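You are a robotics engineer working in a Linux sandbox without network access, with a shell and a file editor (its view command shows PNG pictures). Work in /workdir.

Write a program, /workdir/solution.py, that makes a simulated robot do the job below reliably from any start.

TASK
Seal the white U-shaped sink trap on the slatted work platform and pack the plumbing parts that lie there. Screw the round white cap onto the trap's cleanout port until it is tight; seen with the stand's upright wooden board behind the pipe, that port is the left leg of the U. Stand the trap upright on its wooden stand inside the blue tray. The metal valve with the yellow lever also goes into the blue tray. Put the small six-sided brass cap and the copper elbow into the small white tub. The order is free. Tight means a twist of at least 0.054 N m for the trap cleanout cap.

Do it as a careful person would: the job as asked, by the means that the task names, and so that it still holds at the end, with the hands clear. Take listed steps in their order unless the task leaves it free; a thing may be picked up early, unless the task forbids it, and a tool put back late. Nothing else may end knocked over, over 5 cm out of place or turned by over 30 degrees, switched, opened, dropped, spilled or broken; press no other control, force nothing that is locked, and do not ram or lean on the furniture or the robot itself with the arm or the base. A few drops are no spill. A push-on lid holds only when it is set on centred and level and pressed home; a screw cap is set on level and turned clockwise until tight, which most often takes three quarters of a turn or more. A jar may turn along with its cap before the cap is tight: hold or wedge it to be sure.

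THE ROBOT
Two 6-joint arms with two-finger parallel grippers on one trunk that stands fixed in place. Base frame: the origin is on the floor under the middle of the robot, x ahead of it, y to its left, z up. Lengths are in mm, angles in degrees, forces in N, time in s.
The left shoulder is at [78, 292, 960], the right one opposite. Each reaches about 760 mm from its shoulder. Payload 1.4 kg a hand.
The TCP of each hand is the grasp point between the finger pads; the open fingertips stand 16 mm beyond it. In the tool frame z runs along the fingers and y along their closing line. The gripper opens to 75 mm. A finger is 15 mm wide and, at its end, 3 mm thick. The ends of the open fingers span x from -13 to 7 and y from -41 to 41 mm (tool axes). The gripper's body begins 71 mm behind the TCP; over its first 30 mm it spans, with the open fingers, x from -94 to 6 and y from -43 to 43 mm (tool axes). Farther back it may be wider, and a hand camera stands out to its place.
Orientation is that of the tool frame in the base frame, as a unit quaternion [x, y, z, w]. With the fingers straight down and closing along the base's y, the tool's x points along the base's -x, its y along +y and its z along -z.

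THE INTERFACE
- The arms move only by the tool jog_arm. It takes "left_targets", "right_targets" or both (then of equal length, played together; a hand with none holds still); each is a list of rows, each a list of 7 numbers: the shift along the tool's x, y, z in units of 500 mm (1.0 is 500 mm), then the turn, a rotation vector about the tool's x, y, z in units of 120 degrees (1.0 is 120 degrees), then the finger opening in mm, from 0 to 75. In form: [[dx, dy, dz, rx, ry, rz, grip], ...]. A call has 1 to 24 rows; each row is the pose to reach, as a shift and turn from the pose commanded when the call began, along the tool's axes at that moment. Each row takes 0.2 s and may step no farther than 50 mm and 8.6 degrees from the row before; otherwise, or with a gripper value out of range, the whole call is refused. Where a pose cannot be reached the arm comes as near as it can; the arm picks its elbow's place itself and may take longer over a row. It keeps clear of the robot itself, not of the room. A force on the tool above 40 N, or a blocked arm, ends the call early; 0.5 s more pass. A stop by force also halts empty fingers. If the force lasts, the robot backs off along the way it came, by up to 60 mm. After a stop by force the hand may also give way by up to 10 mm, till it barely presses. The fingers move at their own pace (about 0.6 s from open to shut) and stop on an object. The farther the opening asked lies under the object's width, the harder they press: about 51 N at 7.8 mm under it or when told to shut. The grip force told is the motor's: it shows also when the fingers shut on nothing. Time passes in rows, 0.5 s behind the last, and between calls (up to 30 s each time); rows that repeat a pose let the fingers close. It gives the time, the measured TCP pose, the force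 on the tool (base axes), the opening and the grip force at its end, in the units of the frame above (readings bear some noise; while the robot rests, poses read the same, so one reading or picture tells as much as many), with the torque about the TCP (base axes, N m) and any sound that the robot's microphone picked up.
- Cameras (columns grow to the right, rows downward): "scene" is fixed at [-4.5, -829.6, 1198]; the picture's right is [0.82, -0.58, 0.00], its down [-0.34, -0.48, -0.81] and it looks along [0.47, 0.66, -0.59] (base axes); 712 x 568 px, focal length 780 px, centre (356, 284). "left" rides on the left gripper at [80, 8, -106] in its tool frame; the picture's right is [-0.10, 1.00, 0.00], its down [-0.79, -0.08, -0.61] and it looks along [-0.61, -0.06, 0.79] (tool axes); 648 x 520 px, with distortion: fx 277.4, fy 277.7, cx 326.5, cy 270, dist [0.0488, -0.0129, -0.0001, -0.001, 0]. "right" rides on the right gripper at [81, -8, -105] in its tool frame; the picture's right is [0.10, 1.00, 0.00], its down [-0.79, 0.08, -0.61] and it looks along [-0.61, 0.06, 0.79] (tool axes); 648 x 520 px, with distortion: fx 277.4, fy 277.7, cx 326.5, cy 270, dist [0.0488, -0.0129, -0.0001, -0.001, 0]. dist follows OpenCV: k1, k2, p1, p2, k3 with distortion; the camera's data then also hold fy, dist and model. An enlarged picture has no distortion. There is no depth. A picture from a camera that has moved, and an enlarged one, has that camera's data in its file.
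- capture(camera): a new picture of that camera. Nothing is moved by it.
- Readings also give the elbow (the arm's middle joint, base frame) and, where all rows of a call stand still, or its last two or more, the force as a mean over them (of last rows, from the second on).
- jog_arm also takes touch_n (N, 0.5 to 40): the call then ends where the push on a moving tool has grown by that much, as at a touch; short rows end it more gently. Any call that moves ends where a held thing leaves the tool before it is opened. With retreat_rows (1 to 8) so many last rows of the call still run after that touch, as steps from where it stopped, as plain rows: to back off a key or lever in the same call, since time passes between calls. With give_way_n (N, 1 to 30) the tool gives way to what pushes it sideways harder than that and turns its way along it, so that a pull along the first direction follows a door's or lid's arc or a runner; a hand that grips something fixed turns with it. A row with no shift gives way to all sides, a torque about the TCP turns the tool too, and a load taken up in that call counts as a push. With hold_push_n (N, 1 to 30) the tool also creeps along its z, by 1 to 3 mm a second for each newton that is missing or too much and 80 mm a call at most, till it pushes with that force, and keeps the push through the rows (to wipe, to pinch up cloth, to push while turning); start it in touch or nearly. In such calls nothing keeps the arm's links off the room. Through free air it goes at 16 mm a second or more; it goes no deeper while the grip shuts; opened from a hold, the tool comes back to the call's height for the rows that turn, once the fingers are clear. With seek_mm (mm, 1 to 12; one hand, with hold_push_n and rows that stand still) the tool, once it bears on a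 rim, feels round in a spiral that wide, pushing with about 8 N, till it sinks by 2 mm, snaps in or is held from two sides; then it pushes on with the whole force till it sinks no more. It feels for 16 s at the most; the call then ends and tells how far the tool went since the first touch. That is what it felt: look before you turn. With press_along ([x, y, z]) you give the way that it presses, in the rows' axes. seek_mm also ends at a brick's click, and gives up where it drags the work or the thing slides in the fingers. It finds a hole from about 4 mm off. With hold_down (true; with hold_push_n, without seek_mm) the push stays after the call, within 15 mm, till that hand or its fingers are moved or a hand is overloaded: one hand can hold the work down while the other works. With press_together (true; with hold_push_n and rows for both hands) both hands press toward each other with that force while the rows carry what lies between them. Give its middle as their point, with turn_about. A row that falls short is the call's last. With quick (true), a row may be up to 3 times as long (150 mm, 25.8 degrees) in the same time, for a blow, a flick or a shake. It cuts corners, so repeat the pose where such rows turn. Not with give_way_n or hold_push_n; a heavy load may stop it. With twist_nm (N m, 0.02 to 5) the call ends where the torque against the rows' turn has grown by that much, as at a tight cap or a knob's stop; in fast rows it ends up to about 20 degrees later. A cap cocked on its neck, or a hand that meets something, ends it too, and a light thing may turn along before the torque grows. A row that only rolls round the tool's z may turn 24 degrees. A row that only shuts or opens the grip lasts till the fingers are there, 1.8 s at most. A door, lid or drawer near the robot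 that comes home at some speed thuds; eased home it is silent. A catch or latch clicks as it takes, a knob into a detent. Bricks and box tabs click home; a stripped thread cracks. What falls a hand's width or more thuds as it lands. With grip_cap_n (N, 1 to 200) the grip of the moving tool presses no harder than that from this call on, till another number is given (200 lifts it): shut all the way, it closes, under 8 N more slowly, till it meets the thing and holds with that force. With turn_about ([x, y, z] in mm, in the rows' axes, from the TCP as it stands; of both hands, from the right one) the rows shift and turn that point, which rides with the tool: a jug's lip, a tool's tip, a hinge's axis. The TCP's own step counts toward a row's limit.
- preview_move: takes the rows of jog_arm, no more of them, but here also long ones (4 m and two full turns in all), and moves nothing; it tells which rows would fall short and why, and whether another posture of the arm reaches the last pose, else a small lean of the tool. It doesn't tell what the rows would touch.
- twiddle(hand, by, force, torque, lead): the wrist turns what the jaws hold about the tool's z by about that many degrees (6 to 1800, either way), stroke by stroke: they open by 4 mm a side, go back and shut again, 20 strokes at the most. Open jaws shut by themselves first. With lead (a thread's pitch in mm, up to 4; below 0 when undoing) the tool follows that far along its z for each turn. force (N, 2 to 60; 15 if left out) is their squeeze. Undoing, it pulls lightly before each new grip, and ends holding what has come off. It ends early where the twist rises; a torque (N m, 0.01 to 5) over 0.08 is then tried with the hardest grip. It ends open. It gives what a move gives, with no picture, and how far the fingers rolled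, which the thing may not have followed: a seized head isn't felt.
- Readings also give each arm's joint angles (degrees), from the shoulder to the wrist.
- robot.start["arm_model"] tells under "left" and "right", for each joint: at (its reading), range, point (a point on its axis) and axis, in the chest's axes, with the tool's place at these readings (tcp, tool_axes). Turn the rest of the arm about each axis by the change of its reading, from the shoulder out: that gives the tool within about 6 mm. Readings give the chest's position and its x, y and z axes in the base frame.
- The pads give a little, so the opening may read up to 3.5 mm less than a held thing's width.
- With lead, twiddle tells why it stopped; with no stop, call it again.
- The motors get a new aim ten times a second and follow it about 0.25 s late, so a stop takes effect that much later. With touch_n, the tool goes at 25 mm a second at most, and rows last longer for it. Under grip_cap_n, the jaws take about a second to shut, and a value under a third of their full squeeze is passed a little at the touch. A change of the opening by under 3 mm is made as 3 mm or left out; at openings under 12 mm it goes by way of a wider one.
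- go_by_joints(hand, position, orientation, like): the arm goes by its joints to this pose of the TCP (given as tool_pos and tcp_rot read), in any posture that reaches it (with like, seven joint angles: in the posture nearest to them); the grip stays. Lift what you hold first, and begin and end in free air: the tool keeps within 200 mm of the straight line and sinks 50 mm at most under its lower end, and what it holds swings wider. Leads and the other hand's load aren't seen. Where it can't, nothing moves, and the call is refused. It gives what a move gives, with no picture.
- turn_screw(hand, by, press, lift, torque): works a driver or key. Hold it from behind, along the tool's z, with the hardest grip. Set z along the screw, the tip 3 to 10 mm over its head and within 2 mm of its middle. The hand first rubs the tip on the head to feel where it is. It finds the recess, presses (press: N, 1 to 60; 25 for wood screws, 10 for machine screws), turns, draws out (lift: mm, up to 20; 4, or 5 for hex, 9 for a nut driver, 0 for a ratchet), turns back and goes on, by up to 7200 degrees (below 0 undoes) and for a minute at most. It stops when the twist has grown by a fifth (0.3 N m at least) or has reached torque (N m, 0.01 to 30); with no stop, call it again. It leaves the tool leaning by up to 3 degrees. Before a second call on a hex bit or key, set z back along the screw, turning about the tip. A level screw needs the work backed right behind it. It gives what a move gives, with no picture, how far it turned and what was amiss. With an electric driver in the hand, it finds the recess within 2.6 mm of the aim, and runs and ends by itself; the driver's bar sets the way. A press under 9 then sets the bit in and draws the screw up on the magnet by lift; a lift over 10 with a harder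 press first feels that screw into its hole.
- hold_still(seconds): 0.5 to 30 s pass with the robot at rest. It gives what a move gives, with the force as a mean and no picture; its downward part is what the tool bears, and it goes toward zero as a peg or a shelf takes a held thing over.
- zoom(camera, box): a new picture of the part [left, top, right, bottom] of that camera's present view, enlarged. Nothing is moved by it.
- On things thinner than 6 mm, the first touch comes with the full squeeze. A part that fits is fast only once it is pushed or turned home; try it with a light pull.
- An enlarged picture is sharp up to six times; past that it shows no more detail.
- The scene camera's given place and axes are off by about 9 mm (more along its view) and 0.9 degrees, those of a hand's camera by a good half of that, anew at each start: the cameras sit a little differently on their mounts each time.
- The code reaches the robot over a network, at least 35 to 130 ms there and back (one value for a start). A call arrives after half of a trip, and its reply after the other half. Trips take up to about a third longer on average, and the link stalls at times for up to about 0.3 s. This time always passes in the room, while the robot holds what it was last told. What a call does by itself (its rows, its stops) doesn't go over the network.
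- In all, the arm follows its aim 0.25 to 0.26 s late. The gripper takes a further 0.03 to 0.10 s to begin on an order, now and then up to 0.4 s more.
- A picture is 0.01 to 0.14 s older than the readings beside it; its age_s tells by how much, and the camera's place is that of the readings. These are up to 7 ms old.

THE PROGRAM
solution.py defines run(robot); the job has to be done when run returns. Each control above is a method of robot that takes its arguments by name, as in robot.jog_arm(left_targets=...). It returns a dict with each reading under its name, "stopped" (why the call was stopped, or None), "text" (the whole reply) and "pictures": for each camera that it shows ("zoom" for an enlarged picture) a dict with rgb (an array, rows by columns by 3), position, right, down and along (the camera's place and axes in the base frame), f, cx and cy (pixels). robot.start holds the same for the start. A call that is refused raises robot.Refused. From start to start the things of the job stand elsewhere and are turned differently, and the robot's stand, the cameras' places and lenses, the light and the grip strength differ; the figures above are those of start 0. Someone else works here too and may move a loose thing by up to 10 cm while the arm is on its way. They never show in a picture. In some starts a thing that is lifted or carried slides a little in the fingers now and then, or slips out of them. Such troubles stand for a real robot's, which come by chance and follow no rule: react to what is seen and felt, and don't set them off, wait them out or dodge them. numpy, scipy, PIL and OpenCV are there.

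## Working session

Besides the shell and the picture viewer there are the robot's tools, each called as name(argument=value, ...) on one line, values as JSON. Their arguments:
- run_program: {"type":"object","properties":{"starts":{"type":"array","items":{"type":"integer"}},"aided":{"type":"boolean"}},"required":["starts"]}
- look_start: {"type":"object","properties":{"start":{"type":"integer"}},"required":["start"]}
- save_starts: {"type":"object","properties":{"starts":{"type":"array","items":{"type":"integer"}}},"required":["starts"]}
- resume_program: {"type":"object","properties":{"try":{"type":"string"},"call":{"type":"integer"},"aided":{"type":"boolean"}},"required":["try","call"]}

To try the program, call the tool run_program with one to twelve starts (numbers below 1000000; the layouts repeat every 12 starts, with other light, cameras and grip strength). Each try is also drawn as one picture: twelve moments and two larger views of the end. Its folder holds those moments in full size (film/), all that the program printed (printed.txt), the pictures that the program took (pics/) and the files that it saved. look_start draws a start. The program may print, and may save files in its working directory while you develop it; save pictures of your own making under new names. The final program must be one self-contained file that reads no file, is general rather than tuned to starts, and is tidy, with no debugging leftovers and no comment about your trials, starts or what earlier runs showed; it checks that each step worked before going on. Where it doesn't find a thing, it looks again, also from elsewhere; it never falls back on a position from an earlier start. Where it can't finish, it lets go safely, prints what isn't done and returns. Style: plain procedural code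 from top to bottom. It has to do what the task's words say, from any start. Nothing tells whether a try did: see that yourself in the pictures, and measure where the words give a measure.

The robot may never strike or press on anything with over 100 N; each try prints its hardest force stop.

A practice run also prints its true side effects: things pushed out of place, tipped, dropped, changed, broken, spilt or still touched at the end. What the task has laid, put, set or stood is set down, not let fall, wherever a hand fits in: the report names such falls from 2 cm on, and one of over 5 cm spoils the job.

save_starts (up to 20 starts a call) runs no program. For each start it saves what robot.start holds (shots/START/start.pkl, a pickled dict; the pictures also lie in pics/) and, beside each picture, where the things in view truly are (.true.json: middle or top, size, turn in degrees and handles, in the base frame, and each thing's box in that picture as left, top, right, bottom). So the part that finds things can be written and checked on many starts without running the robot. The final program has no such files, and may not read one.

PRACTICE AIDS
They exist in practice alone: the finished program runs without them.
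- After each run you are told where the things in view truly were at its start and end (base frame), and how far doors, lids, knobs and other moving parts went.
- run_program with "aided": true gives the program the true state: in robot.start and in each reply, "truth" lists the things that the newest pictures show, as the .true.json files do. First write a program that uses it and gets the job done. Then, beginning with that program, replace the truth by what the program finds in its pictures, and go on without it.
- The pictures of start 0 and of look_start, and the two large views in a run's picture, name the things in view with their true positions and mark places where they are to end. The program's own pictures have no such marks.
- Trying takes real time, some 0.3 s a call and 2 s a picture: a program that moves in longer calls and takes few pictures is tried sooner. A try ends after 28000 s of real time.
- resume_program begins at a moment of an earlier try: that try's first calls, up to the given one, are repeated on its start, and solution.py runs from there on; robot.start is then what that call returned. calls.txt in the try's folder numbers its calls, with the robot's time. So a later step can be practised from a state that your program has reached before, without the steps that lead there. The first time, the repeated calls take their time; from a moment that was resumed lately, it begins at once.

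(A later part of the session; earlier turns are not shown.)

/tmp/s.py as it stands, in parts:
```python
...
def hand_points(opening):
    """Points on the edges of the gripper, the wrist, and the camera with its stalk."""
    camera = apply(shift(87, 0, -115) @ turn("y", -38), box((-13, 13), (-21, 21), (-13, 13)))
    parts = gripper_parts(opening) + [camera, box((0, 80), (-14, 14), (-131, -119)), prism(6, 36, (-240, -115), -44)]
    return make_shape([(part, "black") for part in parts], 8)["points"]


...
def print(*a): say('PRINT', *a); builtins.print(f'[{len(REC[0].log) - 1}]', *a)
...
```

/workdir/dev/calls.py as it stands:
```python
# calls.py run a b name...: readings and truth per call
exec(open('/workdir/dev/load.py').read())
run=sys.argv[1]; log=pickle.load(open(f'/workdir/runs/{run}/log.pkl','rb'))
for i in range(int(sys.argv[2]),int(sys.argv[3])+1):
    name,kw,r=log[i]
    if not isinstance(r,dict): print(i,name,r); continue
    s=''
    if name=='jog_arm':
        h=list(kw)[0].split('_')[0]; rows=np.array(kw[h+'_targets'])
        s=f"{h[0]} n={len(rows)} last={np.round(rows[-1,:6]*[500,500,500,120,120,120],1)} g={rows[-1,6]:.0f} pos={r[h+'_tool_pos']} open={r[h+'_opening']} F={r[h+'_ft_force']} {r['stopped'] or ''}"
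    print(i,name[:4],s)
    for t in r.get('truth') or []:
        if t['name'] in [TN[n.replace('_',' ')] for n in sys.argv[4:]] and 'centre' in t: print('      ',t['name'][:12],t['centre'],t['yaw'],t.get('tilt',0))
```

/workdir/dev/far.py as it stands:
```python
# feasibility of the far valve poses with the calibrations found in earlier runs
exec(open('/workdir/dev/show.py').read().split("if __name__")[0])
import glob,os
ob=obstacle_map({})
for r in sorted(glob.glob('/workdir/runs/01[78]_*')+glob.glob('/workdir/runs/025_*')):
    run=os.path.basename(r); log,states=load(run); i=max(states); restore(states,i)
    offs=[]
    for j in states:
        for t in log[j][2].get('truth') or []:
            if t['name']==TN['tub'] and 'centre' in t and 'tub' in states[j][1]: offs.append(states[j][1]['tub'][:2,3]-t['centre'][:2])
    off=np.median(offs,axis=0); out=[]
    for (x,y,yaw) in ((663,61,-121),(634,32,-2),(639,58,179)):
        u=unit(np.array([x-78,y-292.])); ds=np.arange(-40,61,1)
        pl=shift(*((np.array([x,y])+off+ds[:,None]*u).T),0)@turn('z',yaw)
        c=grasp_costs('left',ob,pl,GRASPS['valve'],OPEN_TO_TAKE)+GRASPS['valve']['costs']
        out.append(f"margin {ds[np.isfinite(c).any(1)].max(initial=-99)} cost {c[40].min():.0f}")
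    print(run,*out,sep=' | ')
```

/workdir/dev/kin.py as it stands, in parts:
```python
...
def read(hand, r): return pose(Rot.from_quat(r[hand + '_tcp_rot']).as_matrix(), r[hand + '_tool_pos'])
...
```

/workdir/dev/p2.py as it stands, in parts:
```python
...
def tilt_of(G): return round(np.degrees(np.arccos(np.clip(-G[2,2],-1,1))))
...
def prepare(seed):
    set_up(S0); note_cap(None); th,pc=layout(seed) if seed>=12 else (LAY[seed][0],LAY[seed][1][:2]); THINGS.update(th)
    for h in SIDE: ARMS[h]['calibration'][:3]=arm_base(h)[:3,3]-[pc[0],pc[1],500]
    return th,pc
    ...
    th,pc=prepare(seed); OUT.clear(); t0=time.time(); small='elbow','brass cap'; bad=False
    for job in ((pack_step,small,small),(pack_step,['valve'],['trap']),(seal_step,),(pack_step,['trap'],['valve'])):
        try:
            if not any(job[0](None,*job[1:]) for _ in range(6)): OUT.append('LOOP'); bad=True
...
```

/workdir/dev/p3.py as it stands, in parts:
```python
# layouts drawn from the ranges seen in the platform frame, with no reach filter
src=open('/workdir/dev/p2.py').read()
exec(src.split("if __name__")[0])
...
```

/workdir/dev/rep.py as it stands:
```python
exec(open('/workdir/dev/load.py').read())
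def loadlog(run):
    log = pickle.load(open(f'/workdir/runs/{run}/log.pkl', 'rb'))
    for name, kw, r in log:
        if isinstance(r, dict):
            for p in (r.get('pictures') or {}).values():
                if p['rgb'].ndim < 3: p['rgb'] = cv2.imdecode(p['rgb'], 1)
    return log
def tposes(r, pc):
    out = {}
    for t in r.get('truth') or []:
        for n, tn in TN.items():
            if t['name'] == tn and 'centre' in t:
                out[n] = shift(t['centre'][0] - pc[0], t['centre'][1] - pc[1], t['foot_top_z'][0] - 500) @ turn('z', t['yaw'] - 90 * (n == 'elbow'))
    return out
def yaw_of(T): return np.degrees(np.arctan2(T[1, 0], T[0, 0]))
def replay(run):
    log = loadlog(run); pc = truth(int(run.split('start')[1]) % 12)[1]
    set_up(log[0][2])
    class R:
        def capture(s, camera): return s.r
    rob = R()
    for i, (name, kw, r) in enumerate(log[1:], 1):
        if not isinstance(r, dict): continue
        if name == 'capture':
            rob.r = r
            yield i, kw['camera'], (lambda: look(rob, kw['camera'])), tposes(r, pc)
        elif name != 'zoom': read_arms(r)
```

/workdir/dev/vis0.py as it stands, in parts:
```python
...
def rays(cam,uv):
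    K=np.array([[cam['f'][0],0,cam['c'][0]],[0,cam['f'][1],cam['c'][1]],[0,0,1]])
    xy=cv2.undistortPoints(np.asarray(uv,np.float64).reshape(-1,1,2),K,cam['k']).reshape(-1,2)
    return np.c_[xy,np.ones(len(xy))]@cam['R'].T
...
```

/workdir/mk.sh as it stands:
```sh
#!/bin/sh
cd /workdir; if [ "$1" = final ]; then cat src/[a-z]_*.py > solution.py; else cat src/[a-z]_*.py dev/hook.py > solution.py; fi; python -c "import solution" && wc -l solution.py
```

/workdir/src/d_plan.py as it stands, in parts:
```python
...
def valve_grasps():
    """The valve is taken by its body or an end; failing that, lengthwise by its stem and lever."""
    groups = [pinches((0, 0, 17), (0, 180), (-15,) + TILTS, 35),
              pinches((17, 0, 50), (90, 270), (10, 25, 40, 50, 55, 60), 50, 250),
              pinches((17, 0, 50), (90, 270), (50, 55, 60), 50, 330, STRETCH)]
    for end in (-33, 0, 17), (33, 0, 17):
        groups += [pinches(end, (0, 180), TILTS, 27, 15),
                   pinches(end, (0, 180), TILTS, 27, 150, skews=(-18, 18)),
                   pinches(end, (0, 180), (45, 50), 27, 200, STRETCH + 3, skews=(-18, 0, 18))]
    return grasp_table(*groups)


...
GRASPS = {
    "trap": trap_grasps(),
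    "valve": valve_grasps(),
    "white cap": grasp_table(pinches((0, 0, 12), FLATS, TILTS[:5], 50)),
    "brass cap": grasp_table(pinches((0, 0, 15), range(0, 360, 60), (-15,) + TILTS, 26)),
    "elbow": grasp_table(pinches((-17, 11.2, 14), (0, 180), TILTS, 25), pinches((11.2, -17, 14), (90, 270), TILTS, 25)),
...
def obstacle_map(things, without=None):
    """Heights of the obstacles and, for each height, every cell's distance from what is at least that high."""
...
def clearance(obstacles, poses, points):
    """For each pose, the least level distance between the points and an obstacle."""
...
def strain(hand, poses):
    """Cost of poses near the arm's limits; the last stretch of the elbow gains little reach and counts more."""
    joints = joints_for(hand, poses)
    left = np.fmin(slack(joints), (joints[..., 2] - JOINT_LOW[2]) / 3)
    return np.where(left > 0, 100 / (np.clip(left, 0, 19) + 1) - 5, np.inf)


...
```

```bash
cd /workdir; ./mk.sh; grep -B5 -A2 "Trouble" runs/027_start3[45]/notes.txt | cut -d/ -f2- | cut -c1-190; python dev/calls.py 027_start34 146 150 valve | cut -c1-150; python dev/calls.py 027_start35 143 146 valve | cut -c1-150
```

```text
1677 solution.py
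027_start34/notes.txt-[22 48s] look l (59,209,199;120)  valve | trap=0.98 white=0.95 valve=1.32(110,211,-0;-156)
027_start34/notes.txt-[24 52s] look l (-100,263,199;150)  brass cap | trap?=0.56 tub=1.00 white=0.88 valve=1.02 elbow=1.02 brass=1.08(-150,313,0;33)
027_start34/notes.txt-[24 52s] FAMILY lever
027_start34/notes.txt-[24 52s] TAKE valve left w 50 tilt 40 cost 106 -> None
027_start34/notes.txt-[28 63s] look l (88,207,110;115)  valve | trap=0.96 white=0.96
027_start34/notes.txt:[28 63s] PRINT Trouble: the valve is not where it was
027_start34/notes.txt-[31 69s] look l (107,211,199;150)  valve | trap=0.98 valve=1.14(95,266,-0;-148)
027_start34/notes.txt-[31 69s] FAMILY skew
--
027_start34/notes.txt-[139 283s] FAMILY endS
027_start34/notes.txt-[139 283s] TAKE valve left w 27 tilt 45 cost 699 -> None
027_start34/notes.txt-[145 304s] look l (8,242,83;160)  valve | trap=1.05 valve=1.02(50,227,-1;-21)
027_start34/notes.txt-[148 310s] held 25.6 57.8 [ 1.3  0.  -0.8]
027_start34/notes.txt-[149 312s] EXTRA {'stopped': 'stopped in row 6 (left hand): the held thing left the tool; the commanded pose is now the measured one', 'stopped in row 6 (left hand)': '
027_start34/notes.txt:[149 312s] PRINT Trouble: the left arm was held up (stopped in row 6 (left hand): the held thing left the tool; the commanded pose is now the measured one)
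027_start34/notes.txt-[151 314s] LET GO None  0.0
027_start34/notes.txt-[155 322s] look l (6,225,197;120)  valve | trap=0.79 white=0.96 valve=1.12(43,230,-0;-21) elbow=0.81
--
027_start35/notes.txt-[134 270s] FAMILY endS
027_start35/notes.txt-[134 270s] TAKE valve left w 27 tilt 45 cost 674 -> None
027_start35/notes.txt-[138 280s] look l (69,166,82;134)  valve | trap=0.95 valve=1.02(104,137,-1;-46)
027_start35/notes.txt-[143 288s] held 25.5 50.4 [-0.2  0.  -0.4]
027_start35/notes.txt-[145 292s] EXTRA {'stopped': 'stopped in row 3 (left hand): the held thing left the tool; the commanded pose is now the measured one', 'stopped in row 3 (left hand)': '
027_start35/notes.txt:[145 292s] PRINT Trouble: the left arm was held up (stopped in row 3 (left hand): the held thing left the tool; the commanded pose is now the measured one)
027_start35/notes.txt-[147 294s] LET GO None  0.0
027_start35/notes.txt-[151 301s] look l (62,137,197;120)  valve | trap=1.06 white=1.03 valve=0.95(94,142,-1;-45)
146 jog_ l n=4 last=[16.3  2.5 13.3  0.8  0.2  1. ] g=45 pos=[458.9, 116.9, 571.6] open=44.8 F=[-1.9, 0.4, 2.6] 
       ball valve [502.0, 108.0, 522.0] -21.0 0
147 jog_ l n=8 last=[26.4 -2.2 22.9 -0.4 -0.  -0.3] g=45 pos=[458.5, 115.3, 537.1] open=44.8 F=[-0.2, 1.3, 3.8] 
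       ball valve [502.0, 108.0, 522.0] -21.0 0
148 jog_ l n=3 last=[-0. -0.  0. -0. -0.  0.] g=0 pos=[458.6, 115.4, 537.0] open=25.6 F=[-1.3, 1.0, 3.1] 
       ball valve [503.0, 108.0, 522.0] -22.0 0
149 jog_ l n=6 last=[-41.8  -0.6 -13.5  -0.1  -3.2  -0.2] g=0 pos=[467.5, 111.9, 564.5] open=0.0 F=[0.0, 0.0, 0.0] stopped in row 6 (left hand): the h
       ball valve [497.0, 111.0, 522.0] -21.0 0
150 go_b 
       ball valve [497.0, 111.0, 522.0] -21.0 0
143 jog_ l n=3 last=[-0. -0. -0. -0.  0. -0.] g=0 pos=[522.2, 80.6, 541.5] open=25.5 F=[0.2, 0.2, -0.6] 
       ball valve [556.0, 61.0, 522.0] -45.0 0
144 jog_ l n=6 last=[-31.9   3.4 -13.3  -0.3  -2.6   0.7] g=0 pos=[520.3, 83.4, 559.0] open=25.5 F=[3.1, -1.6, -6.9] 
       ball valve [552.0, 62.0, 538.0] -45.0 1
145 jog_ l n=3 last=[-1.3 -2.8 -8.1 -1.2 -0.4 -0.1] g=0 pos=[530.3, 79.4, 580.9] open=0.0 F=[-0.4, 1.0, -0.7] stopped in row 3 (left hand): the held t
       ball valve [547.0, 67.0, 522.0] -46.0 0
146 go_b 
       ball valve [547.0, 67.0, 522.0] -46.0 0
```

```bash
cd /workdir; sed -i 's/27, 200, STRETCH + 3, skews/27, 200, STRETCH, skews/' src/d_plan.py; ./mk.sh; (python dev/p3.py l 17 31 79 110 134 174 208 > /tmp/pa.txt &  python dev/p3.py l 260 262 287 289 373 405 13 24 > /tmp/pb.txt; wait); cat /tmp/pa.txt /tmp/pb.txt | cut -c1-220
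```

```text
1677 solution.py
17  elbow:l267t34f16 brass:l119t45f16 valve:l405t50> valve:r71t45 trap:r26t27> white:l77t20> white:l11t34 screw119 trap:r19t0 35s
31  elbow:l419t0> elbow:l346t45f16 brass:l152t45f16 valve:l168t45> valve:r88t50 trap:r10t0> white:l12t34 screw117 trap:r18t0 38s
79  elbow:l276t40f16 brass:l126t45f16 valve:l415t60> valve:r82t34 trap:r41t40> white:l21t34 screw116 trap:r28t34 32s
110  elbow:l339t34f16 brass:l188t40> brass:l114t45f16 valve:l523t60> valve:r90t40 trap:r49t40> white:r11t27 screw140 trap:r33t20 32s
134  elbow:l334t40f16 brass:l120t50f16 valve:l319t45> valve:r84t27 white:r10t27 screw128 trap:r22t20 33s
174  elbow:l417t45f16 brass:l217t20> brass:l139t50f16 valve:l410t50> valve:r83t20f8 trap:r52t40> white:l10t27 screw115 trap:r30t40 29s
208  elbow:l317t45f16 brass:l158t50f16 valve:r84t45 trap:r36t40> white:r14t27 screw115 trap:r18t0 18s
260  elbow:l269t40f16 brass:l121t40f16 valve:l148t50> valve:r68t34 trap:r36t34> white:l14t34 screw117 trap:r22t0 34s
262  elbow:l274t45f16 brass:l119t50f16 valve:l153t34> valve:r80t0 trap:r28t34> white:r10t27 screw116 trap:r28t0 30s
287  elbow:l297t40f16 brass:l152t50f16 valve:l411t50> valve:r83t40 white:r16t27 screw119 trap:r24t27 31s
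289  elbow:l443t45f16 brass:l211t27> brass:l142t50f16 valve:l169t50> valve:r69t10 trap:r25t34> white:r14t34 screw116 trap:r26t0 31s
373  elbow:l320t45f16 brass:l212t34f16 valve:l152t50> valve:r71t45 trap:r49t40> white:l7t20 screw115 trap:r67t40 31s
405  elbow:l356t45f16 brass:l223t45f16 valve:l186t34> valve:r111t40 white:l12t34 screw121 trap:r24t0 32s
13  elbow:l177t40 brass:l105t34f8 valve:l329t50> valve:r85t20 trap:r35t27> white:r8t20 screw135 trap:r19t10 35s
24 BAD elbow:l179t34 brass:l99t10f8 valve IMPOSSIBLE trap:r19t10> white:r7t20 screw116 trap:r164t0 30s
     {'white cap': (420, 30, 23), 'tray': (521, -282, -149), 'trap': (494, -55, 35), 'tub': (465, 363, -63), 'valve': (599, 54, -103), 'elbow': (392, 189, 109), 'brass cap': (451, 107, 146)} [503 -51]
```

```bash
cd /workdir; cat > /tmp/q.py <<'E'
import sys; sys.argv=['x','none']
__name__='m'
exec(open('/workdir/dev/p3.py').read())
for seed in (24,141,305,61,175,217,229):
    th,pc=prepare(seed); G=GRASPS['valve']; tools=th['valve']@G['poses']; st=strain('left',tools); ok=np.flatnonzero(np.isfinite(st))
    out=[]
    for n in th:
        if n!='valve':
            g=[clearance(obstacle_map({n:th[n]}),tools[[k]],hand_points(min(G['widths'][k]+18,75)))[0] for k in ok]
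            if max(g,default=9)<8: out.append((n,g))
    print(seed,[(int(G['widths'][k]),tilt_of(G['poses'][k])) for k in ok],out)
E
python /tmp/q.py | sed 's/np.float64//g' | cut -c1-250
```

```text
24 [(50, 40), (50, 50), (50, 55), (50, 60), (50, 50), (50, 55), (50, 60)] [('trap', [(0.0), (0.0), (0.0), (0.0), (0.0), (0.0), (0.0)])]
141 [(50, 40), (50, 50), (50, 55), (50, 60), (50, 50), (50, 55), (50, 60), (27, 45), (27, 50), (27, 45), (27, 50)] []
305 [(50, 50), (50, 55), (50, 60), (50, 50), (50, 55), (50, 60), (27, 45), (27, 50), (27, 34), (27, 40), (27, 45), (27, 50), (27, 45), (27, 45), (27, 50), (27, 50), (27, 50)] []
61 [(27, 50), (27, 45), (27, 50)] [('trap', [(1.0), (1.0), (1.0)])]
175 [(50, 50), (50, 55), (50, 60), (50, 50), (50, 55), (50, 60), (27, 45), (27, 50), (27, 45), (27, 50)] []
217 [(27, 40), (27, 45), (27, 50), (27, 40), (27, 45), (27, 50), (27, 45), (27, 45), (27, 50), (27, 50), (27, 50)] [('trap', [(0.0), (0.0), (0.0), (0.0), (0.0), (0.0), (0.0), (0.0), (0.0), (0.0), (0.0)])]
229 [(27, 50)] [('elbow', [(0.0)])]
```

```bash
cd /workdir; python - <<'E'
s=open('dev/p2.py').read()
s=s.replace("""    for job in ((pack_step,small,small),(pack_step,['valve'],['trap']),(seal_step,),(pack_step,['trap'],['valve'])):
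""","""    for k,job in enumerate(2*((pack_step,small,small),(pack_step,['valve'],['trap']),(seal_step,),(pack_step,['trap'],['valve']))):
        if k==4: bad=False
""")
open('dev/p2.py','w').write(s)
E
(python dev/p3.py l 24 61 141 > /tmp/pa.txt &  python dev/p3.py l 217 229 305 > /tmp/pb.txt; wait); cat /tmp/pa.txt /tmp/pb.txt | cut -c1-220; nohup python dev/p3.py 412 600 > /tmp/p3a.txt 2>&1 &
```

```text
24  elbow:l179t34 brass:l99t10f8 valve IMPOSSIBLE trap:r19t10> white:r7t20 screw116 trap:r164t0 valve:l365t50> valve:r39t0f16 38s
61  elbow:l153t0 brass:l76t0f16 valve IMPOSSIBLE white:r6t20 screw155 trap:r176t0 valve:r78t40f16 37s
141  elbow:l140t10 brass:l72t10f8 valve IMPOSSIBLE white:r8t27 screw147 trap:r203t20 valve:r258t50f16 34s
217  elbow:l191t0 brass:l100t20f16 valve IMPOSSIBLE trap:r30t40> white:r72t27> white:r0t0 screw116 trap:r213t40 valve:l146t50> valve:r52t27f16 34s
229  elbow:l184t45f8 brass:l84t10f8 valve:l360t50> valve:r66t40 trap:r39t20> white:r9t20 screw129 trap:r18t10 38s
305  elbow:l176t10 brass:l91t10f8 valve:l308t40> valve:r62t0 trap:r50t27> white:r7t20 screw119 trap:r20t0 35s
```

run_program(starts=[60,61,62,63,64,65,66,67,68,69,70,71], aided=true)

```text
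start 60: the program ran to its end; ended at 568 s after 272 calls; force stops 0; side effects: none; picture: runs/028_start60/film.png
truly, at the start (base frame, mm): sink trap middle [451.0, -105.0, 565.0], turned -79.0 degrees; parts tray top [581.0, -391.0, 503.0], turned -78.0 degrees; brass test cap middle [356.0, 226.0, 510.0], turned 83.0 degrees; small white tub middle [636.0, 260.0, 525.0], turned 179.0 degrees; copper elbow middle [371.0, 144.0, 512.0], turned -54.0 degrees; ball valve middle [564.0, 124.0, 522.0], turned -19.0 degrees; parts tray middle [581.0, -391.0, 530.0], turned -78.0 degrees; trap cleanout cap middle [420.0, 30.0, 509.0], turned 0.0 degrees; ball valve lever middle [578.0, 119.0, 548.0], turned to 0.0 degrees (shut 90.0, open 0.0); work platform middle [503.0, -51.0, 460.0], turned 90.0 degrees
truly, at the end (base frame, mm): sink trap middle [571.0, -360.0, 569.0], turned -75.0 degrees; brass test cap middle [642.0, 263.0, 514.0], turned 58.0 degrees; small white tub middle [635.0, 260.0, 525.0], turned 179.0 degrees; copper elbow middle [612.0, 263.0, 516.0], turned -122.0 degrees; ball valve middle [607.0, -462.0, 526.0], turned -3.0 degrees; parts tray middle [581.0, -391.0, 530.0], turned -79.0 degrees; trap cleanout cap middle [569.0, -352.0, 643.0], turned 112.0 degrees
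truly, parts that move: ball valve lever turns from 90 (shut) to 0 (open) degrees: 0 at the start, 0 to 0 on the way, 0 at the end; work platform far legs turns from 0 (shut) to 104 (open) degrees: -0 at the start, -0 to -0 on the way, -0 at the end; inner pantry tall left door turns from 0 (shut) to 95 (open) degrees: 0 at the start, 0 to 0 on the way, 0 at the end; inner pantry tall right door turns from 0 (shut) to 95 (open) degrees: 0 at the start, 0 to 0 on the way, 0 at the end; work platform near legs turns from 0 (shut) to 104 (open) degrees: -0 at the start, -0 to -0 on the way, -0 at the end; outer pantry tall right door turns from 0 (shut) to 95 (open) degrees: 0 at the start, 0 to 0 on the way, 0 at the end; outer pantry tall left door turns from 0 (shut) to 95 (open) degrees: 0 at the start, 0 to 0 on the way, 0 at the end
[72] Trouble: the left arm was held up (stopped in row 9 (left hand): the held thing left the tool; the commanded pose is now the measured one)
[272] All done.
turned 539 tight True real 966 cpu 91

start 61: the program ran to its end; ended at 1002 s after 475 calls; force stops 0; side effects: none; picture: runs/028_start61/film.png
truly, at the start (base frame, mm): sink trap middle [541.0, -108.0, 565.0], turned -69.0 degrees; parts tray top [583.0, -265.0, 503.0], turned -178.0 degrees; brass test cap middle [452.0, 134.0, 510.0], turned -178.0 degrees; small white tub middle [594.0, 250.0, 525.0], turned 141.0 degrees; copper elbow middle [469.0, 357.0, 513.0], turned -169.0 degrees; ball valve middle [565.0, 50.0, 522.0], turned 56.0 degrees; parts tray middle [583.0, -265.0, 530.0], turned -178.0 degrees; ball valve lever middle [573.0, 62.0, 548.0], turned to 0.0 degrees (shut 90.0, open 0.0); trap cleanout cap middle [420.0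, 30.0, 509.0], turned 0.0 degrees; work platform middle [503.0, -51.0, 460.0], turned 90.0 degrees
truly, at the end (base frame, mm): sink trap middle [612.0, -276.0, 569.0], turned -178.0 degrees; parts tray top [583.0, -265.0, 503.0], turned -178.0 degrees; brass test cap middle [492.0, 218.0, 513.0], turned 77.0 degrees; small white tub middle [594.0, 250.0, 525.0], turned 141.0 degrees; copper elbow middle [582.0, 262.0, 516.0], turned -38.0 degrees; ball valve middle [514.0, -245.0, 526.0], turned 87.0 degrees; parts tray middle [583.0, -265.0, 530.0], turned -178.0 degrees; work platform middle [503.0, -51.0, 460.0], turned 90.0 degrees; ball valve lever middle [514.0, -230.0, 552.0], turned to 0.0 degrees (shut 90.0, open 0.0); trap cleanout cap middle [620.0, -276.0, 643.0], turned 24.0 degrees
truly, parts that move: ball valve lever turns from 90 (shut) to 0 (open) degrees: 0 at the start, 0 to 0 on the way, 0 at the end; work platform far legs turns from 0 (shut) to 104 (open) degrees: -0 at the start, -0 to -0 on the way, -0 at the end; inner pantry tall left door turns from 0 (shut) to 95 (open) degrees: 0 at the start, 0 to 0 on the way, 0 at the end; inner pantry tall right door turns from 0 (shut) to 95 (open) degrees: 0 at the start, 0 to 0 on the way, 0 at the end; outer pantry tall left door turns from 0 (shut) to 95 (open) degrees: 0 at the start, 0 to 0 on the way, 0 at the end
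[31] Trouble: the left arm was held up (stopped in row 21 (left hand): the held thing left the tool; the commanded pose is now the measured one)
[46] Trouble: the brass cap has to be taken another way
[74] Trouble: the brass cap has to be taken another way
[85] Trouble: the fingers have not got hold of the brass cap
[99] Trouble: the fingers have not got hold of the brass cap
[113] Trouble: the fingers have not got hold of the brass cap
[127] Trouble: the fingers have not got hold of the brass cap
[141] Trouble: the fingers have not got hold of the brass cap
[155] Trouble: the fingers have not got hold of the brass cap
[253] Trouble: the trap is not seen under the cap
[360] Trouble: the brass cap has to be taken another way
[372] Trouble: the fingers have not got hold of the brass cap
[387] Trouble: the fingers have not got hold of the brass cap
[400] Trouble: the fingers have not got hold of the brass cap
[414] Trouble: the fingers have not got hold of the brass cap
[429] Trouble: the fingers have not got hold of the brass cap
[441] Trouble: the fingers have not got hold of the brass cap
[455] Trouble: the fingers have not got hold of the brass cap
[469] Trouble: the fingers have not got hold of the brass cap
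[475] DEV LIMIT
turned 481 tight True real 1707 cpu 166

start 62: the program ran to its end; ended at 531 s after 245 calls; force stops 0; side effects: none; picture: runs/028_start62/film.png
truly, at the start (base frame, mm): sink trap middle [568.0, -11.0, 565.0], turned 150.0 degrees; parts tray top [472.0, -216.0, 503.0], turned -170.0 degrees; brass test cap middle [544.0, 198.0, 510.0], turned 82.0 degrees; small white tub middle [583.0, 405.0, 525.0], turned 108.0 degrees; copper elbow middle [444.0, 351.0, 512.0], turned -161.0 degrees; ball valve middle [526.0, 130.0, 522.0], turned -18.0 degrees; parts tray middle [472.0, -216.0, 530.0], turned -170.0 degrees; ball valve lever middle [540.0, 125.0, 548.0], turned to 0.0 degrees (shut 90.0, open 0.0); trap cleanout cap middle [420.0, 80.0, 509.0], turned 0.0 degrees; work platform middle [503.0, -1.0, 460.0], turned 90.0 degrees
truly, at the end (base frame, mm): sink trap middle [501.0, -219.0, 569.0], turned -171.0 degrees; parts tray top [472.0, -215.0, 503.0], turned -170.0 degrees; brass test cap middle [561.0, 418.0, 514.0], turned -164.0 degrees; small white tub middle [582.0, 404.0, 525.0], turned 109.0 degrees; copper elbow middle [586.0, 388.0, 516.0], turned -160.0 degrees; ball valve middle [397.0, -222.0, 526.0], turned -79.0 degrees; parts tray middle [472.0, -215.0, 530.0], turned -170.0 degrees; ball valve lever middle [400.0, -237.0, 552.0], turned to 0.0 degrees (shut 90.0, open 0.0); trap cleanout cap middle [508.0, -218.0, 643.0], turned 8.0 degrees
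truly, parts that move: ball valve lever turns from 90 (shut) to 0 (open) degrees: 0 at the start, 0 to 0 on the way, 0 at the end; work platform far legs turns from 0 (shut) to 104 (open) degrees: -0 at the start, -0 to -0 on the way, -0 at the end; slim return base door turns from 0 (shut) to 105 (open) degrees: 0 at the start, 0 to 0 on the way, 0 at the end; inner pantry tall left door turns from 0 (shut) to 95 (open) degrees: 0 at the start, 0 to 0 on the way, 0 at the end; inner pantry tall right door turns from 0 (shut) to 95 (open) degrees: 0 at the start, 0 to 0 on the way, 0 at the end
[245] All done.
turned 535 tight True real 1057 cpu 84

start 63: the program ran to its end; ended at 641 s after 282 calls; force stops 0; side effects: none; picture: runs/028_start63/film.png
truly, at the start (base frame, mm): sink trap middle [425.0, -57.0, 565.0], turned -98.0 degrees; parts tray top [554.0, -365.0, 503.0], turned -18.0 degrees; brass test cap middle [436.0, 229.0, 510.0], turned -55.0 degrees; small white tub middle [561.0, 353.0, 525.0], turned -30.0 degrees; copper elbow middle [369.0, 318.0, 512.0], turned 41.0 degrees; ball valve middle [589.0, 174.0, 522.0], turned -167.0 degrees; parts tray middle [554.0, -365.0, 530.0], turned -18.0 degrees; trap cleanout cap middle [420.0, 80.0, 509.0], turned 0.0 degrees; ball valve lever middle [575.0, 171.0, 548.0], turned to 0.0 degrees (shut 90.0, open 0.0); work platform middle [503.0, -1.0, 460.0], turned 90.0 degrees
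truly, at the end (base frame, mm): sink trap middle [578.0, -374.0, 569.0], turned 161.0 degrees; parts tray top [554.0, -365.0, 503.0], turned -18.0 degrees; brass test cap middle [581.0, 355.0, 514.0], turned 90.0 degrees; small white tub middle [561.0, 353.0, 525.0], turned -30.0 degrees; copper elbow middle [538.0, 359.0, 516.0], turned -14.0 degrees; ball valve middle [483.0, -320.0, 526.0], turned -94.0 degrees; parts tray middle [554.0, -365.0, 530.0], turned -18.0 degrees; ball valve lever middle [482.0, -335.0, 552.0], turned to 0.0 degrees (shut 90.0, open 0.0); trap cleanout cap middle [585.0, -377.0, 643.0], turned 19.0 degrees
truly, parts that move: ball valve lever turns from 90 (shut) to 0 (open) degrees: 0 at the start, 0 to 0 on the way, 0 at the end; work platform far legs turns from 0 (shut) to 104 (open) degrees: -0 at the start, -0 to -0 on the way, -0 at the end; inner pantry tall left door turns from 0 (shut) to 95 (open) degrees: 0 at the start, 0 to 0 on the way, 0 at the end; inner pantry tall right door turns from 0 (shut) to 95 (open) degrees: 0 at the start, 0 to 0 on the way, 0 at the end; work platform near legs turns from 0 (shut) to 104 (open) degrees: -0 at the start, -0 to -0 on the way, -0 at the end; outer pantry tall right door turns from 0 (shut) to 95 (open) degrees: 0 at the start, 0 to 0 on the way, 0 at the end
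[52] Trouble: the left arm cannot reach
[282] All done.
turned 541 tight True real 1155 cpu 111

start 64: the program ran to its end; ended at 566 s after 249 calls; force stops 0; side effects: none; picture: runs/028_start64/film.png
truly, at the start (base frame, mm): sink trap middle [499.0, -101.0, 565.0], turned -102.0 degrees; parts tray top [425.0, -307.0, 503.0], turned 3.0 degrees; brass test cap middle [508.0, 75.0, 510.0], turned 35.0 degrees; small white tub middle [556.0, 376.0, 525.0], turned -149.0 degrees; copper elbow middle [443.0, 380.0, 512.0], turned 140.0 degrees; ball valve middle [639.0, 58.0, 522.0], turned 179.0 degrees; parts tray middle [425.0, -307.0, 530.0], turned 3.0 degrees; trap cleanout cap middle [420.0, 30.0, 509.0], turned 0.0 degrees; ball valve lever middle [624.0, 58.0, 548.0], turned to -0.0 degrees (shut 90.0, open 0.0); work platform middle [503.0, -51.0, 460.0], turned 90.0 degrees
truly, at the end (base frame, mm): sink trap middle [397.0, -312.0, 569.0], turned 2.0 degrees; brass test cap middle [575.0, 391.0, 514.0], turned 30.0 degrees; small white tub middle [556.0, 376.0, 525.0], turned -149.0 degrees; copper elbow middle [542.0, 360.0, 516.0], turned 32.0 degrees; ball valve middle [502.0, -308.0, 526.0], turned -102.0 degrees; parts tray middle [425.0, -307.0, 530.0], turned 3.0 degrees; trap cleanout cap middle [389.0, -312.0, 643.0], turned -178.0 degrees; ball valve lever middle [499.0, -323.0, 552.0], turned to 0.0 degrees (shut 90.0, open 0.0)
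truly, parts that move: ball valve lever turns from 90 (shut) to 0 (open) degrees: -0 at the start, -0 to -0 on the way, 0 at the end; work platform far legs turns from 0 (shut) to 104 (open) degrees: -0 at the start, -0 to -0 on the way, -0 at the end; inner pantry tall left door turns from 0 (shut) to 95 (open) degrees: 0 at the start, 0 to 0 on the way, 0 at the end; slim return base door turns from 0 (shut) to 105 (open) degrees: 0 at the start, 0 to 0 on the way, 0 at the end; inner pantry tall right door turns from 0 (shut) to 95 (open) degrees: 0 at the start, 0 to 0 on the way, 0 at the end; work platform near legs turns from 0 (shut) to 104 (open) degrees: -0 at the start, -0 to -0 on the way, -0 at the end
[52] Trouble: the fingers have not got hold of the brass cap
[249] All done.
turned 541 tight True real 1118 cpu 108

start 65: the program ran to its end; ended at 502 s after 239 calls; force stops 0; side effects: none; picture: runs/028_start65/film.png
truly, at the start (base frame, mm): sink trap middle [595.0, -106.0, 565.0], turned 110.0 degrees; parts tray top [466.0, -370.0, 503.0], turned 117.0 degrees; brass test cap middle [359.0, 85.0, 510.0], turned 110.0 degrees; small white tub middle [618.0, 257.0, 525.0], turned -114.0 degrees; copper elbow middle [376.0, 165.0, 512.0], turned -124.0 degrees; ball valve middle [523.0, 100.0, 522.0], turned -137.0 degrees; parts tray middle [466.0, -370.0, 530.0], turned 117.0 degrees; ball valve lever middle [512.0, 90.0, 548.0], turned to 0.0 degrees (shut 90.0, open 0.0); trap cleanout cap middle [420.0, 30.0, 509.0], turned 0.0 degrees; work platform middle [503.0, -51.0, 460.0], turned 90.0 degrees
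truly, at the end (base frame, mm): sink trap middle [467.0, -341.0, 569.0], turned -64.0 degrees; parts tray top [466.0, -370.0, 503.0], turned 116.0 degrees; brass test cap middle [589.0, 253.0, 514.0], turned 157.0 degrees; small white tub middle [615.0, 257.0, 525.0], turned -114.0 degrees; copper elbow middle [621.0, 274.0, 516.0], turned -114.0 degrees; ball valve middle [508.0, -435.0, 526.0], turned -168.0 degrees; parts tray middle [466.0, -370.0, 530.0], turned 116.0 degrees; trap cleanout cap middle [464.0, -334.0, 643.0], turned 117.0 degrees; ball valve lever middle [493.0, -439.0, 552.0], turned to 0.0 degrees (shut 90.0, open 0.0)
truly, parts that move: ball valve lever turns from 90 (shut) to 0 (open) degrees: 0 at the start, 0 to 0 on the way, 0 at the end; work platform far legs turns from 0 (shut) to 104 (open) degrees: -0 at the start, -0 to -0 on the way, -0 at the end; inner pantry tall left door turns from 0 (shut) to 95 (open) degrees: 0 at the start, 0 to 0 on the way, 0 at the end; inner pantry tall right door turns from 0 (shut) to 95 (open) degrees: 0 at the start, 0 to 0 on the way, 0 at the end; work platform near legs turns from 0 (shut) to 104 (open) degrees: -0 at the start, -0 to -0 on the way, -0 at the end; outer pantry tall left door turns from 0 (shut) to 95 (open) degrees: 0 at the start, 0 to 0 on the way, 0 at the end
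[239] All done.
turned 538 tight True real 1057 cpu 83

start 66: the program ran to its end; ended at 484 s after 215 calls; force stops 0; side effects: none; picture: runs/028_start66/film.png
truly, at the start (base frame, mm): sink trap middle [514.0, -152.0, 565.0], turned 117.0 degrees; parts tray top [518.0, -398.0, 503.0], turned 172.0 degrees; brass test cap middle [510.0, 91.0, 510.0], turned 110.0 degrees; small white tub middle [526.0, 272.0, 525.0], turned 33.0 degrees; copper elbow middle [371.0, 230.0, 512.0], turned -153.0 degrees; ball valve middle [634.0, 32.0, 522.0], turned -2.0 degrees; parts tray middle [518.0, -398.0, 530.0], turned 172.0 degrees; trap cleanout cap middle [420.0, 30.0, 509.0], turned 0.0 degrees; work platform middle [503.0, -51.0, 460.0], turned 90.0 degrees; ball valve lever middle [649.0, 31.0, 548.0], turned to 0.0 degrees (shut 90.0, open 0.0)
truly, at the end (base frame, mm): sink trap middle [546.0, -417.0, 569.0], turned 173.0 degrees; brass test cap middle [501.0, 262.0, 514.0], turned 92.0 degrees; small white tub middle [526.0, 272.0, 525.0], turned 33.0 degrees; copper elbow middle [537.0, 286.0, 516.0], turned -148.0 degrees; ball valve middle [456.0, -371.0, 526.0], turned 81.0 degrees; parts tray middle [518.0, -398.0, 530.0], turned 172.0 degrees; ball valve lever middle [458.0, -357.0, 552.0], turned to 0.0 degrees (shut 90.0, open 0.0); trap cleanout cap middle [554.0, -418.0, 643.0], turned -8.0 degrees
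truly, parts that move: ball valve lever turns from 90 (shut) to 0 (open) degrees: 0 at the start, 0 to 0 on the way, 0 at the end; work platform far legs turns from 0 (shut) to 104 (open) degrees: -0 at the start, -0 to -0 on the way, -0 at the end; inner pantry tall right door turns from 0 (shut) to 95 (open) degrees: 0 at the start, 0 to 0 on the way, 0 at the end; work platform near legs turns from 0 (shut) to 104 (open) degrees: -0 at the start, -0 to -0 on the way, -0 at the end
[215] All done.
turned 535 tight True real 895 cpu 92

start 67: the program ran to its end; ended at 625 s after 281 calls; force stops 0; side effects: none; picture: runs/028_start67/film.png
truly, at the start (base frame, mm): sink trap middle [463.0, -151.0, 565.0], turned -106.0 degrees; parts tray top [644.0, -340.0, 503.0], turned 179.0 degrees; brass test cap middle [511.0, 80.0, 510.0], turned 71.0 degrees; small white tub middle [631.0, 307.0, 525.0], turned 31.0 degrees; copper elbow middle [485.0, 183.0, 512.0], turned 54.0 degrees; ball valve middle [663.0, 61.0, 522.0], turned -121.0 degrees; parts tray middle [644.0, -340.0, 530.0], turned 179.0 degrees; trap cleanout cap middle [470.0, -20.0, 509.0], turned 0.0 degrees; work platform middle [553.0, -101.0, 460.0], turned 90.0 degrees; ball valve lever middle [655.0, 48.0, 548.0], turned to 0.0 degrees (shut 90.0, open 0.0)
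truly, at the end (base frame, mm): sink trap middle [672.0, -346.0, 569.0], turned 180.0 degrees; parts tray top [641.0, -340.0, 503.0], turned 179.0 degrees; brass test cap middle [647.0, 324.0, 514.0], turned 90.0 degrees; small white tub middle [628.0, 309.0, 525.0], turned 30.0 degrees; copper elbow middle [610.0, 295.0, 516.0], turned -150.0 degrees; ball valve middle [570.0, -311.0, 526.0], turned -121.0 degrees; parts tray middle [641.0, -340.0, 530.0], turned 179.0 degrees; ball valve lever middle [563.0, -324.0, 552.0], turned to 0.0 degrees (shut 90.0, open 0.0)
truly, parts that move: ball valve lever turns from 90 (shut) to 0 (open) degrees: 0 at the start, 0 to 0 on the way, 0 at the end; work platform far legs turns from 0 (shut) to 104 (open) degrees: -0 at the start, -0 to -0 on the way, -0 at the end; inner pantry tall left door turns from 0 (shut) to 95 (open) degrees: 0 at the start, 0 to 0 on the way, 0 at the end; slim return base door turns from 0 (shut) to 105 (open) degrees: 0 at the start, 0 to 0 on the way, 0 at the end; inner pantry tall right door turns from 0 (shut) to 95 (open) degrees: 0 at the start, 0 to 0 on the way, 0 at the end; outer pantry tall left door turns from 0 (shut) to 95 (open) degrees: 0 at the start, 0 to 0 on the way, 0 at the end; outer pantry tall right door turns from 0 (shut) to 95 (open) degrees: 0 at the start, 0 to 0 on the way, 0 at the end
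[72] Trouble: the left arm was held up (stopped in row 7 (left hand): the held thing left the tool; the commanded pose is now the measured one)
[281] All done.
turned 542 tight True real 1090 cpu 114

start 68: the program ran to its end; ended at 576 s after 266 calls; force stops 0; side effects: none; picture: runs/028_start68/film.png
truly, at the start (base frame, mm): sink trap middle [501.0, -59.0, 565.0], turned -76.0 degrees; parts tray top [556.0, -377.0, 503.0], turned 115.0 degrees; brass test cap middle [362.0, 195.0, 510.0], turned -170.0 degrees; small white tub middle [555.0, 302.0, 525.0], turned -110.0 degrees; copper elbow middle [444.0, 212.0, 512.0], turned -148.0 degrees; ball valve middle [583.0, 105.0, 522.0], turned 32.0 degrees; parts tray middle [556.0, -377.0, 530.0], turned 115.0 degrees; trap cleanout cap middle [420.0, 80.0, 509.0], turned 0.0 degrees; work platform middle [503.0, -1.0, 460.0], turned 90.0 degrees; ball valve lever middle [596.0, 113.0, 548.0], turned to 0.0 degrees (shut 90.0, open 0.0)
truly, at the end (base frame, mm): sink trap middle [554.0, -352.0, 569.0], turned -65.0 degrees; brass test cap middle [518.0, 284.0, 514.0], turned -118.0 degrees; small white tub middle [537.0, 302.0, 525.0], turned -122.0 degrees; copper elbow middle [543.0, 319.0, 516.0], turned -104.0 degrees; ball valve middle [593.0, -447.0, 526.0], turned 10.0 degrees; parts tray middle [556.0, -377.0, 530.0], turned 115.0 degrees; trap cleanout cap middle [551.0, -345.0, 643.0], turned 114.0 degrees; ball valve lever middle [608.0, -445.0, 552.0], turned to 0.0 degrees (shut 90.0, open 0.0)
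truly, parts that move: ball valve lever turns from 90 (shut) to 0 (open) degrees: 0 at the start, 0 to 0 on the way, 0 at the end; work platform far legs turns from 0 (shut) to 104 (open) degrees: -0 at the start, -0 to -0 on the way, -0 at the end; inner pantry tall left door turns from 0 (shut) to 95 (open) degrees: 0 at the start, 0 to 0 on the way, 0 at the end; work platform near legs turns from 0 (shut) to 104 (open) degrees: -0 at the start, -0 to -0 on the way, -0 at the end; outer pantry tall right door turns from 0 (shut) to 95 (open) degrees: 0 at the start, 0 to 0 on the way, 0 at the end
[68] Trouble: no arm can take the elbow to its place
[266] All done.
turned 542 tight True real 1147 cpu 111

start 69: the program ran to its end; ended at 574 s after 250 calls; force stops 0; side effects: none; picture: runs/028_start69/film.png
truly, at the start (base frame, mm): sink trap middle [550.0, -98.0, 565.0], turned 65.0 degrees; parts tray top [428.0, -443.0, 503.0], turned 73.0 degrees; brass test cap middle [412.0, 53.0, 510.0], turned 144.0 degrees; small white tub middle [488.0, 199.0, 525.0], turned 89.0 degrees; copper elbow middle [406.0, 175.0, 512.0], turned -5.0 degrees; ball valve middle [489.0, 100.0, 522.0], turned -176.0 degrees; parts tray middle [428.0, -443.0, 530.0], turned 73.0 degrees; ball valve lever middle [474.0, 99.0, 548.0], turned to 0.0 degrees (shut 90.0, open 0.0); trap cleanout cap middle [420.0, -20.0, 509.0], turned 0.0 degrees; work platform middle [503.0, -101.0, 460.0], turned 90.0 degrees
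truly, at the end (base frame, mm): sink trap middle [439.0, -419.0, 569.0], turned -107.0 degrees; parts tray top [428.0, -443.0, 503.0], turned 74.0 degrees; brass test cap middle [489.0, 173.0, 514.0], turned -152.0 degrees; small white tub middle [488.0, 199.0, 525.0], turned 89.0 degrees; copper elbow middle [488.0, 221.0, 517.0], turned -92.0 degrees; ball valve middle [407.0, -511.0, 526.0], turned 148.0 degrees; parts tray middle [428.0, -443.0, 530.0], turned 74.0 degrees; trap cleanout cap middle [441.0, -412.0, 643.0], turned 73.0 degrees; ball valve lever middle [394.0, -503.0, 552.0], turned to 0.0 degrees (shut 90.0, open 0.0)
truly, parts that move: ball valve lever turns from 90 (shut) to 0 (open) degrees: 0 at the start, 0 to 0 on the way, 0 at the end; work platform far legs turns from 0 (shut) to 104 (open) degrees: -0 at the start, -0 to -0 on the way, -0 at the end; work platform near legs turns from 0 (shut) to 104 (open) degrees: -0 at the start, -0 to -0 on the way, -0 at the end
[27] Trouble: the left arm was held up (stopped in row 5 (left hand): the held thing left the tool; the commanded pose is now the measured one)
[88] Trouble: the right arm was held up (stopped in row 6 (right hand): the held thing left the tool; the commanded pose is now the measured one)
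[102] Trouble: the valve is not where it was
[142] Trouble: the right arm was held up (stopped in row 16 (right hand): the held thing left the tool; the commanded pose is now the measured one)
[250] All done.
turned 539 tight True real 1168 cpu 124

start 70: the program ran to its end; ended at 533 s after 243 calls; force stops 0; side effects: none; picture: runs/028_start70/film.png
truly, at the start (base frame, mm): sink trap middle [511.0, -105.0, 565.0], turned 42.0 degrees; parts tray top [536.0, -336.0, 503.0], turned 8.0 degrees; brass test cap middle [304.0, 196.0, 510.0], turned -27.0 degrees; small white tub middle [413.0, 278.0, 525.0], turned -27.0 degrees; copper elbow middle [375.0, 108.0, 512.0], turned -129.0 degrees; ball valve middle [563.0, 92.0, 522.0], turned -157.0 degrees; parts tray middle [536.0, -336.0, 530.0], turned 8.0 degrees; ball valve lever middle [549.0, 86.0, 548.0], turned to -0.0 degrees (shut 90.0, open 0.0); trap cleanout cap middle [370.0, -20.0, 509.0], turned 0.0 degrees; work platform middle [453.0, -101.0, 460.0], turned 90.0 degrees
truly, at the end (base frame, mm): sink trap middle [555.0, -330.0, 569.0], turned -173.0 degrees; parts tray top [536.0, -336.0, 503.0], turned 7.0 degrees; brass test cap middle [435.0, 282.0, 514.0], turned 107.0 degrees; small white tub middle [413.0, 278.0, 525.0], turned -27.0 degrees; copper elbow middle [397.0, 278.0, 517.0], turned -26.0 degrees; ball valve middle [451.0, -360.0, 526.0], turned 87.0 degrees; parts tray middle [536.0, -336.0, 530.0], turned 7.0 degrees; ball valve lever middle [452.0, -345.0, 552.0], turned to 0.0 degrees (shut 90.0, open 0.0); trap cleanout cap middle [563.0, -329.0, 643.0], turned 8.0 degrees
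truly, parts that move: ball valve lever turns from 90 (shut) to 0 (open) degrees: -0 at the start, -0 to -0 on the way, 0 at the end; work platform far legs turns from 0 (shut) to 104 (open) degrees: -0 at the start, -0 to -0 on the way, -0 at the end; inner pantry tall right door turns from 0 (shut) to 95 (open) degrees: 0 at the start, 0 to 0 on the way, 0 at the end; outer pantry tall left door turns from 0 (shut) to 95 (open) degrees: 0 at the start, 0 to 0 on the way, 0 at the end
[57] Trouble: the left arm was held up (stopped in row 5 (left hand): the held thing left the tool; the commanded pose is now the measured one)
[243] All done.
turned 540 tight True real 1062 cpu 91

start 71: the program ran to its end; ended at 615 s after 284 calls; force stops 0; side effects: none; picture: runs/028_start71/film.png
truly, at the start (base frame, mm): sink trap middle [385.0, -116.0, 565.0], turned -12.0 degrees; parts tray top [479.0, -328.0, 503.0], turned 13.0 degrees; brass test cap middle [305.0, 124.0, 510.0], turned -97.0 degrees; small white tub middle [345.0, 264.0, 525.0], turned 0.0 degrees; copper elbow middle [335.0, 377.0, 513.0], turned 46.0 degrees; ball valve middle [549.0, 153.0, 522.0], turned 98.0 degrees; parts tray middle [479.0, -328.0, 530.0], turned 13.0 degrees; ball valve lever middle [547.0, 168.0, 548.0], turned to 0.0 degrees (shut 90.0, open 0.0); work platform middle [453.0, -51.0, 460.0], turned 90.0 degrees; trap cleanout cap middle [370.0, 30.0, 509.0], turned 0.0 degrees
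truly, at the end (base frame, mm): sink trap middle [511.0, -320.0, 569.0], turned -168.0 degrees; parts tray top [479.0, -328.0, 503.0], turned 13.0 degrees; brass test cap middle [319.0, 263.0, 514.0], turned -122.0 degrees; small white tub middle [345.0, 264.0, 525.0], turned 0.0 degrees; copper elbow middle [363.0, 269.0, 516.0], turned 179.0 degrees; ball valve middle [408.0, -337.0, 526.0], turned 89.0 degrees; parts tray middle [479.0, -328.0, 530.0], turned 13.0 degrees; ball valve lever middle [408.0, -322.0, 552.0], turned to 0.0 degrees (shut 90.0, open 0.0); trap cleanout cap middle [518.0, -319.0, 643.0], turned 34.0 degrees
truly, parts that move: ball valve lever turns from 90 (shut) to 0 (open) degrees: 0 at the start, 0 to 0 on the way, 0 at the end; inner pantry tall right door turns from 0 (shut) to 95 (open) degrees: 0 at the start, 0 to 0 on the way, 0 at the end; work platform far legs turns from 0 (shut) to 104 (open) degrees: -0 at the start, -0 to -0 on the way, -0 at the end; inner pantry tall left door turns from 0 (shut) to 95 (open) degrees: 0 at the start, 0 to 0 on the way, 0 at the end; outer pantry tall left door turns from 0 (shut) to 95 (open) degrees: 0 at the start, 0 to 0 on the way, 0 at the end
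[41] Trouble: the left arm was held up (stopped in row 4 (left hand): the held thing left the tool; the commanded pose is now the measured one)
[284] All done.
turned 540 tight True real 1079 cpu 118
```

```bash
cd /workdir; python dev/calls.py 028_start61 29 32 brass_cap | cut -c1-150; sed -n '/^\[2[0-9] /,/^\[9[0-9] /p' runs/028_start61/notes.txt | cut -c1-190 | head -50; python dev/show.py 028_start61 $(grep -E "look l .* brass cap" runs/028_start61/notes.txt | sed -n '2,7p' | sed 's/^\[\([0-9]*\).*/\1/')
```

```text
29 jog_ l n=6 last=[ -8.5   6.6 -25.6  -0.5   0.2   0.5] g=0 pos=[399.9, 181.0, 538.8] open=25.2 F=[1.8, -0.1, -3.8] 
       brass test c [400.0, 185.0, 528.0] -176.0 1
30 jog_ l n=3 last=[ -5.3  -2.1 -12.4   0.4   0.    0.1] g=0 pos=[397.3, 181.6, 552.7] open=25.2 F=[1.8, -0.3, -3.7] 
       brass test c [397.0, 186.0, 542.0] -176.0 1
31 jog_ l n=24 last=[  78.7   54.   -51.4  -29.2   14.5 -113.1] g=0 pos=[475.7, 227.9, 578.8] open=0.0 F=[1.0, -0.7, 0.1] stopped in row 21 (left hand
       brass test c [495.0, 228.0, 513.0] 72.0 90
32 go_b 
       brass test c [495.0, 228.0, 513.0] 72.0 90
[23 62s] look l (-50,189,76;60)  brass cap | tray=0.69 trap=0.92 white=0.93 valve=1.16 brass=1.13(-103,236,0;7)
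[25 65s] look l (-102,237,77;67)  brass cap | trap=0.99 white=0.88 valve=1.31 brass=1.17(-103,237,0;5)
[28 70s] held 25.2 53.8 [-0.6  0.   1.4]
[31 78s] EXTRA {'stopped': 'stopped in row 21 (left hand): the held thing left the tool; the commanded pose is now the measured one', 'stopped in row 21 (left hand)': 'the held thing left th
[31 78s] PRINT Trouble: the left arm was held up (stopped in row 21 (left hand): the held thing left the tool; the commanded pose is now the measured one)
[33 80s] LET GO None  0.0
[38 89s] look l (-35,407,200;180)  elbow | tub=1.04 valve=1.04 elbow=1.13(-36,411,-0;100) brass=0.96(-7,279,0;13)
[40 92s] look l (-9,281,199;151)  brass cap | trap=0.93 tub=1.03 white=0.93 valve=0.97 brass=0.84(-8,276,0;19)
[40 92s] TAKE brass cap left w 26 tilt 10 cost 260 -> tub
[44 110s] look l (-9,279,78;79)  brass cap | tub=0.85 white=0.95 valve=1.23 brass=0.60(-9,278,-0;-4)
[46 114s] look l (-11,279,77;56)  brass cap | trap=0.95 tub=0.80 white?=0.33 valve=1.09 elbow=0.90 brass=0.75(-10,281,-0;27)
[46 114s] PRINT Trouble: the brass cap has to be taken another way
[49 120s] look l (-35,410,199;90)  elbow | tub=1.03 valve=1.13 elbow=1.25(-36,409,0;100) brass=0.86
[49 120s] TAKE elbow left w 25 tilt 40 cost 284 -> tub
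[53 136s] look l (-46,396,74;100)  elbow | tub=0.86 white?=0.50 valve?=0.56 elbow=1.24(-36,409,1;100) brass=0.80
[56 142s] held 23.5 53.8 [0.8 0.  0.1]
[62 155s] look l (92,315,90;-129)  tub | tub=0.92(91,304,1;141)
[62 155s] place (80,312,4;-129) (14,0,3;90)
[65 162s] LET GO elbow (80,313,5;-129) 23.5
[70 171s] look l (80,311,199;-150)  elbow | tub=1.03 elbow=1.21(80,317,0;-126)
[70 171s] TAKE brass cap left w 26 tilt 34 cost 143 -> tub
[74 180s] look l (-6,266,76;-85)  brass cap | tub=0.89 brass=0.74(-9,281,-0;-1)
[74 180s] PRINT Trouble: the brass cap has to be taken another way
[77 186s] look l (81,312,199;-90)  elbow | tub=1.05 elbow=1.30(78,316,0;-129) brass=0.88
[77 186s] TAKE brass cap left w 26 tilt 20 cost 193 -> None
[82 200s] look l (-11,286,77;120)  brass cap | tub=0.98 white=0.87 valve=1.09 brass=0.79(-9,271,0;3)
[85 206s] PRINT Trouble: the fingers have not got hold of the brass cap
[85 206s] LET GO None  33.8
[90 215s] look l (79,312,200;90)  elbow | tub=1.03 white=0.96 valve=0.95 elbow=1.61(79,311,2;-128) brass=0.81
```

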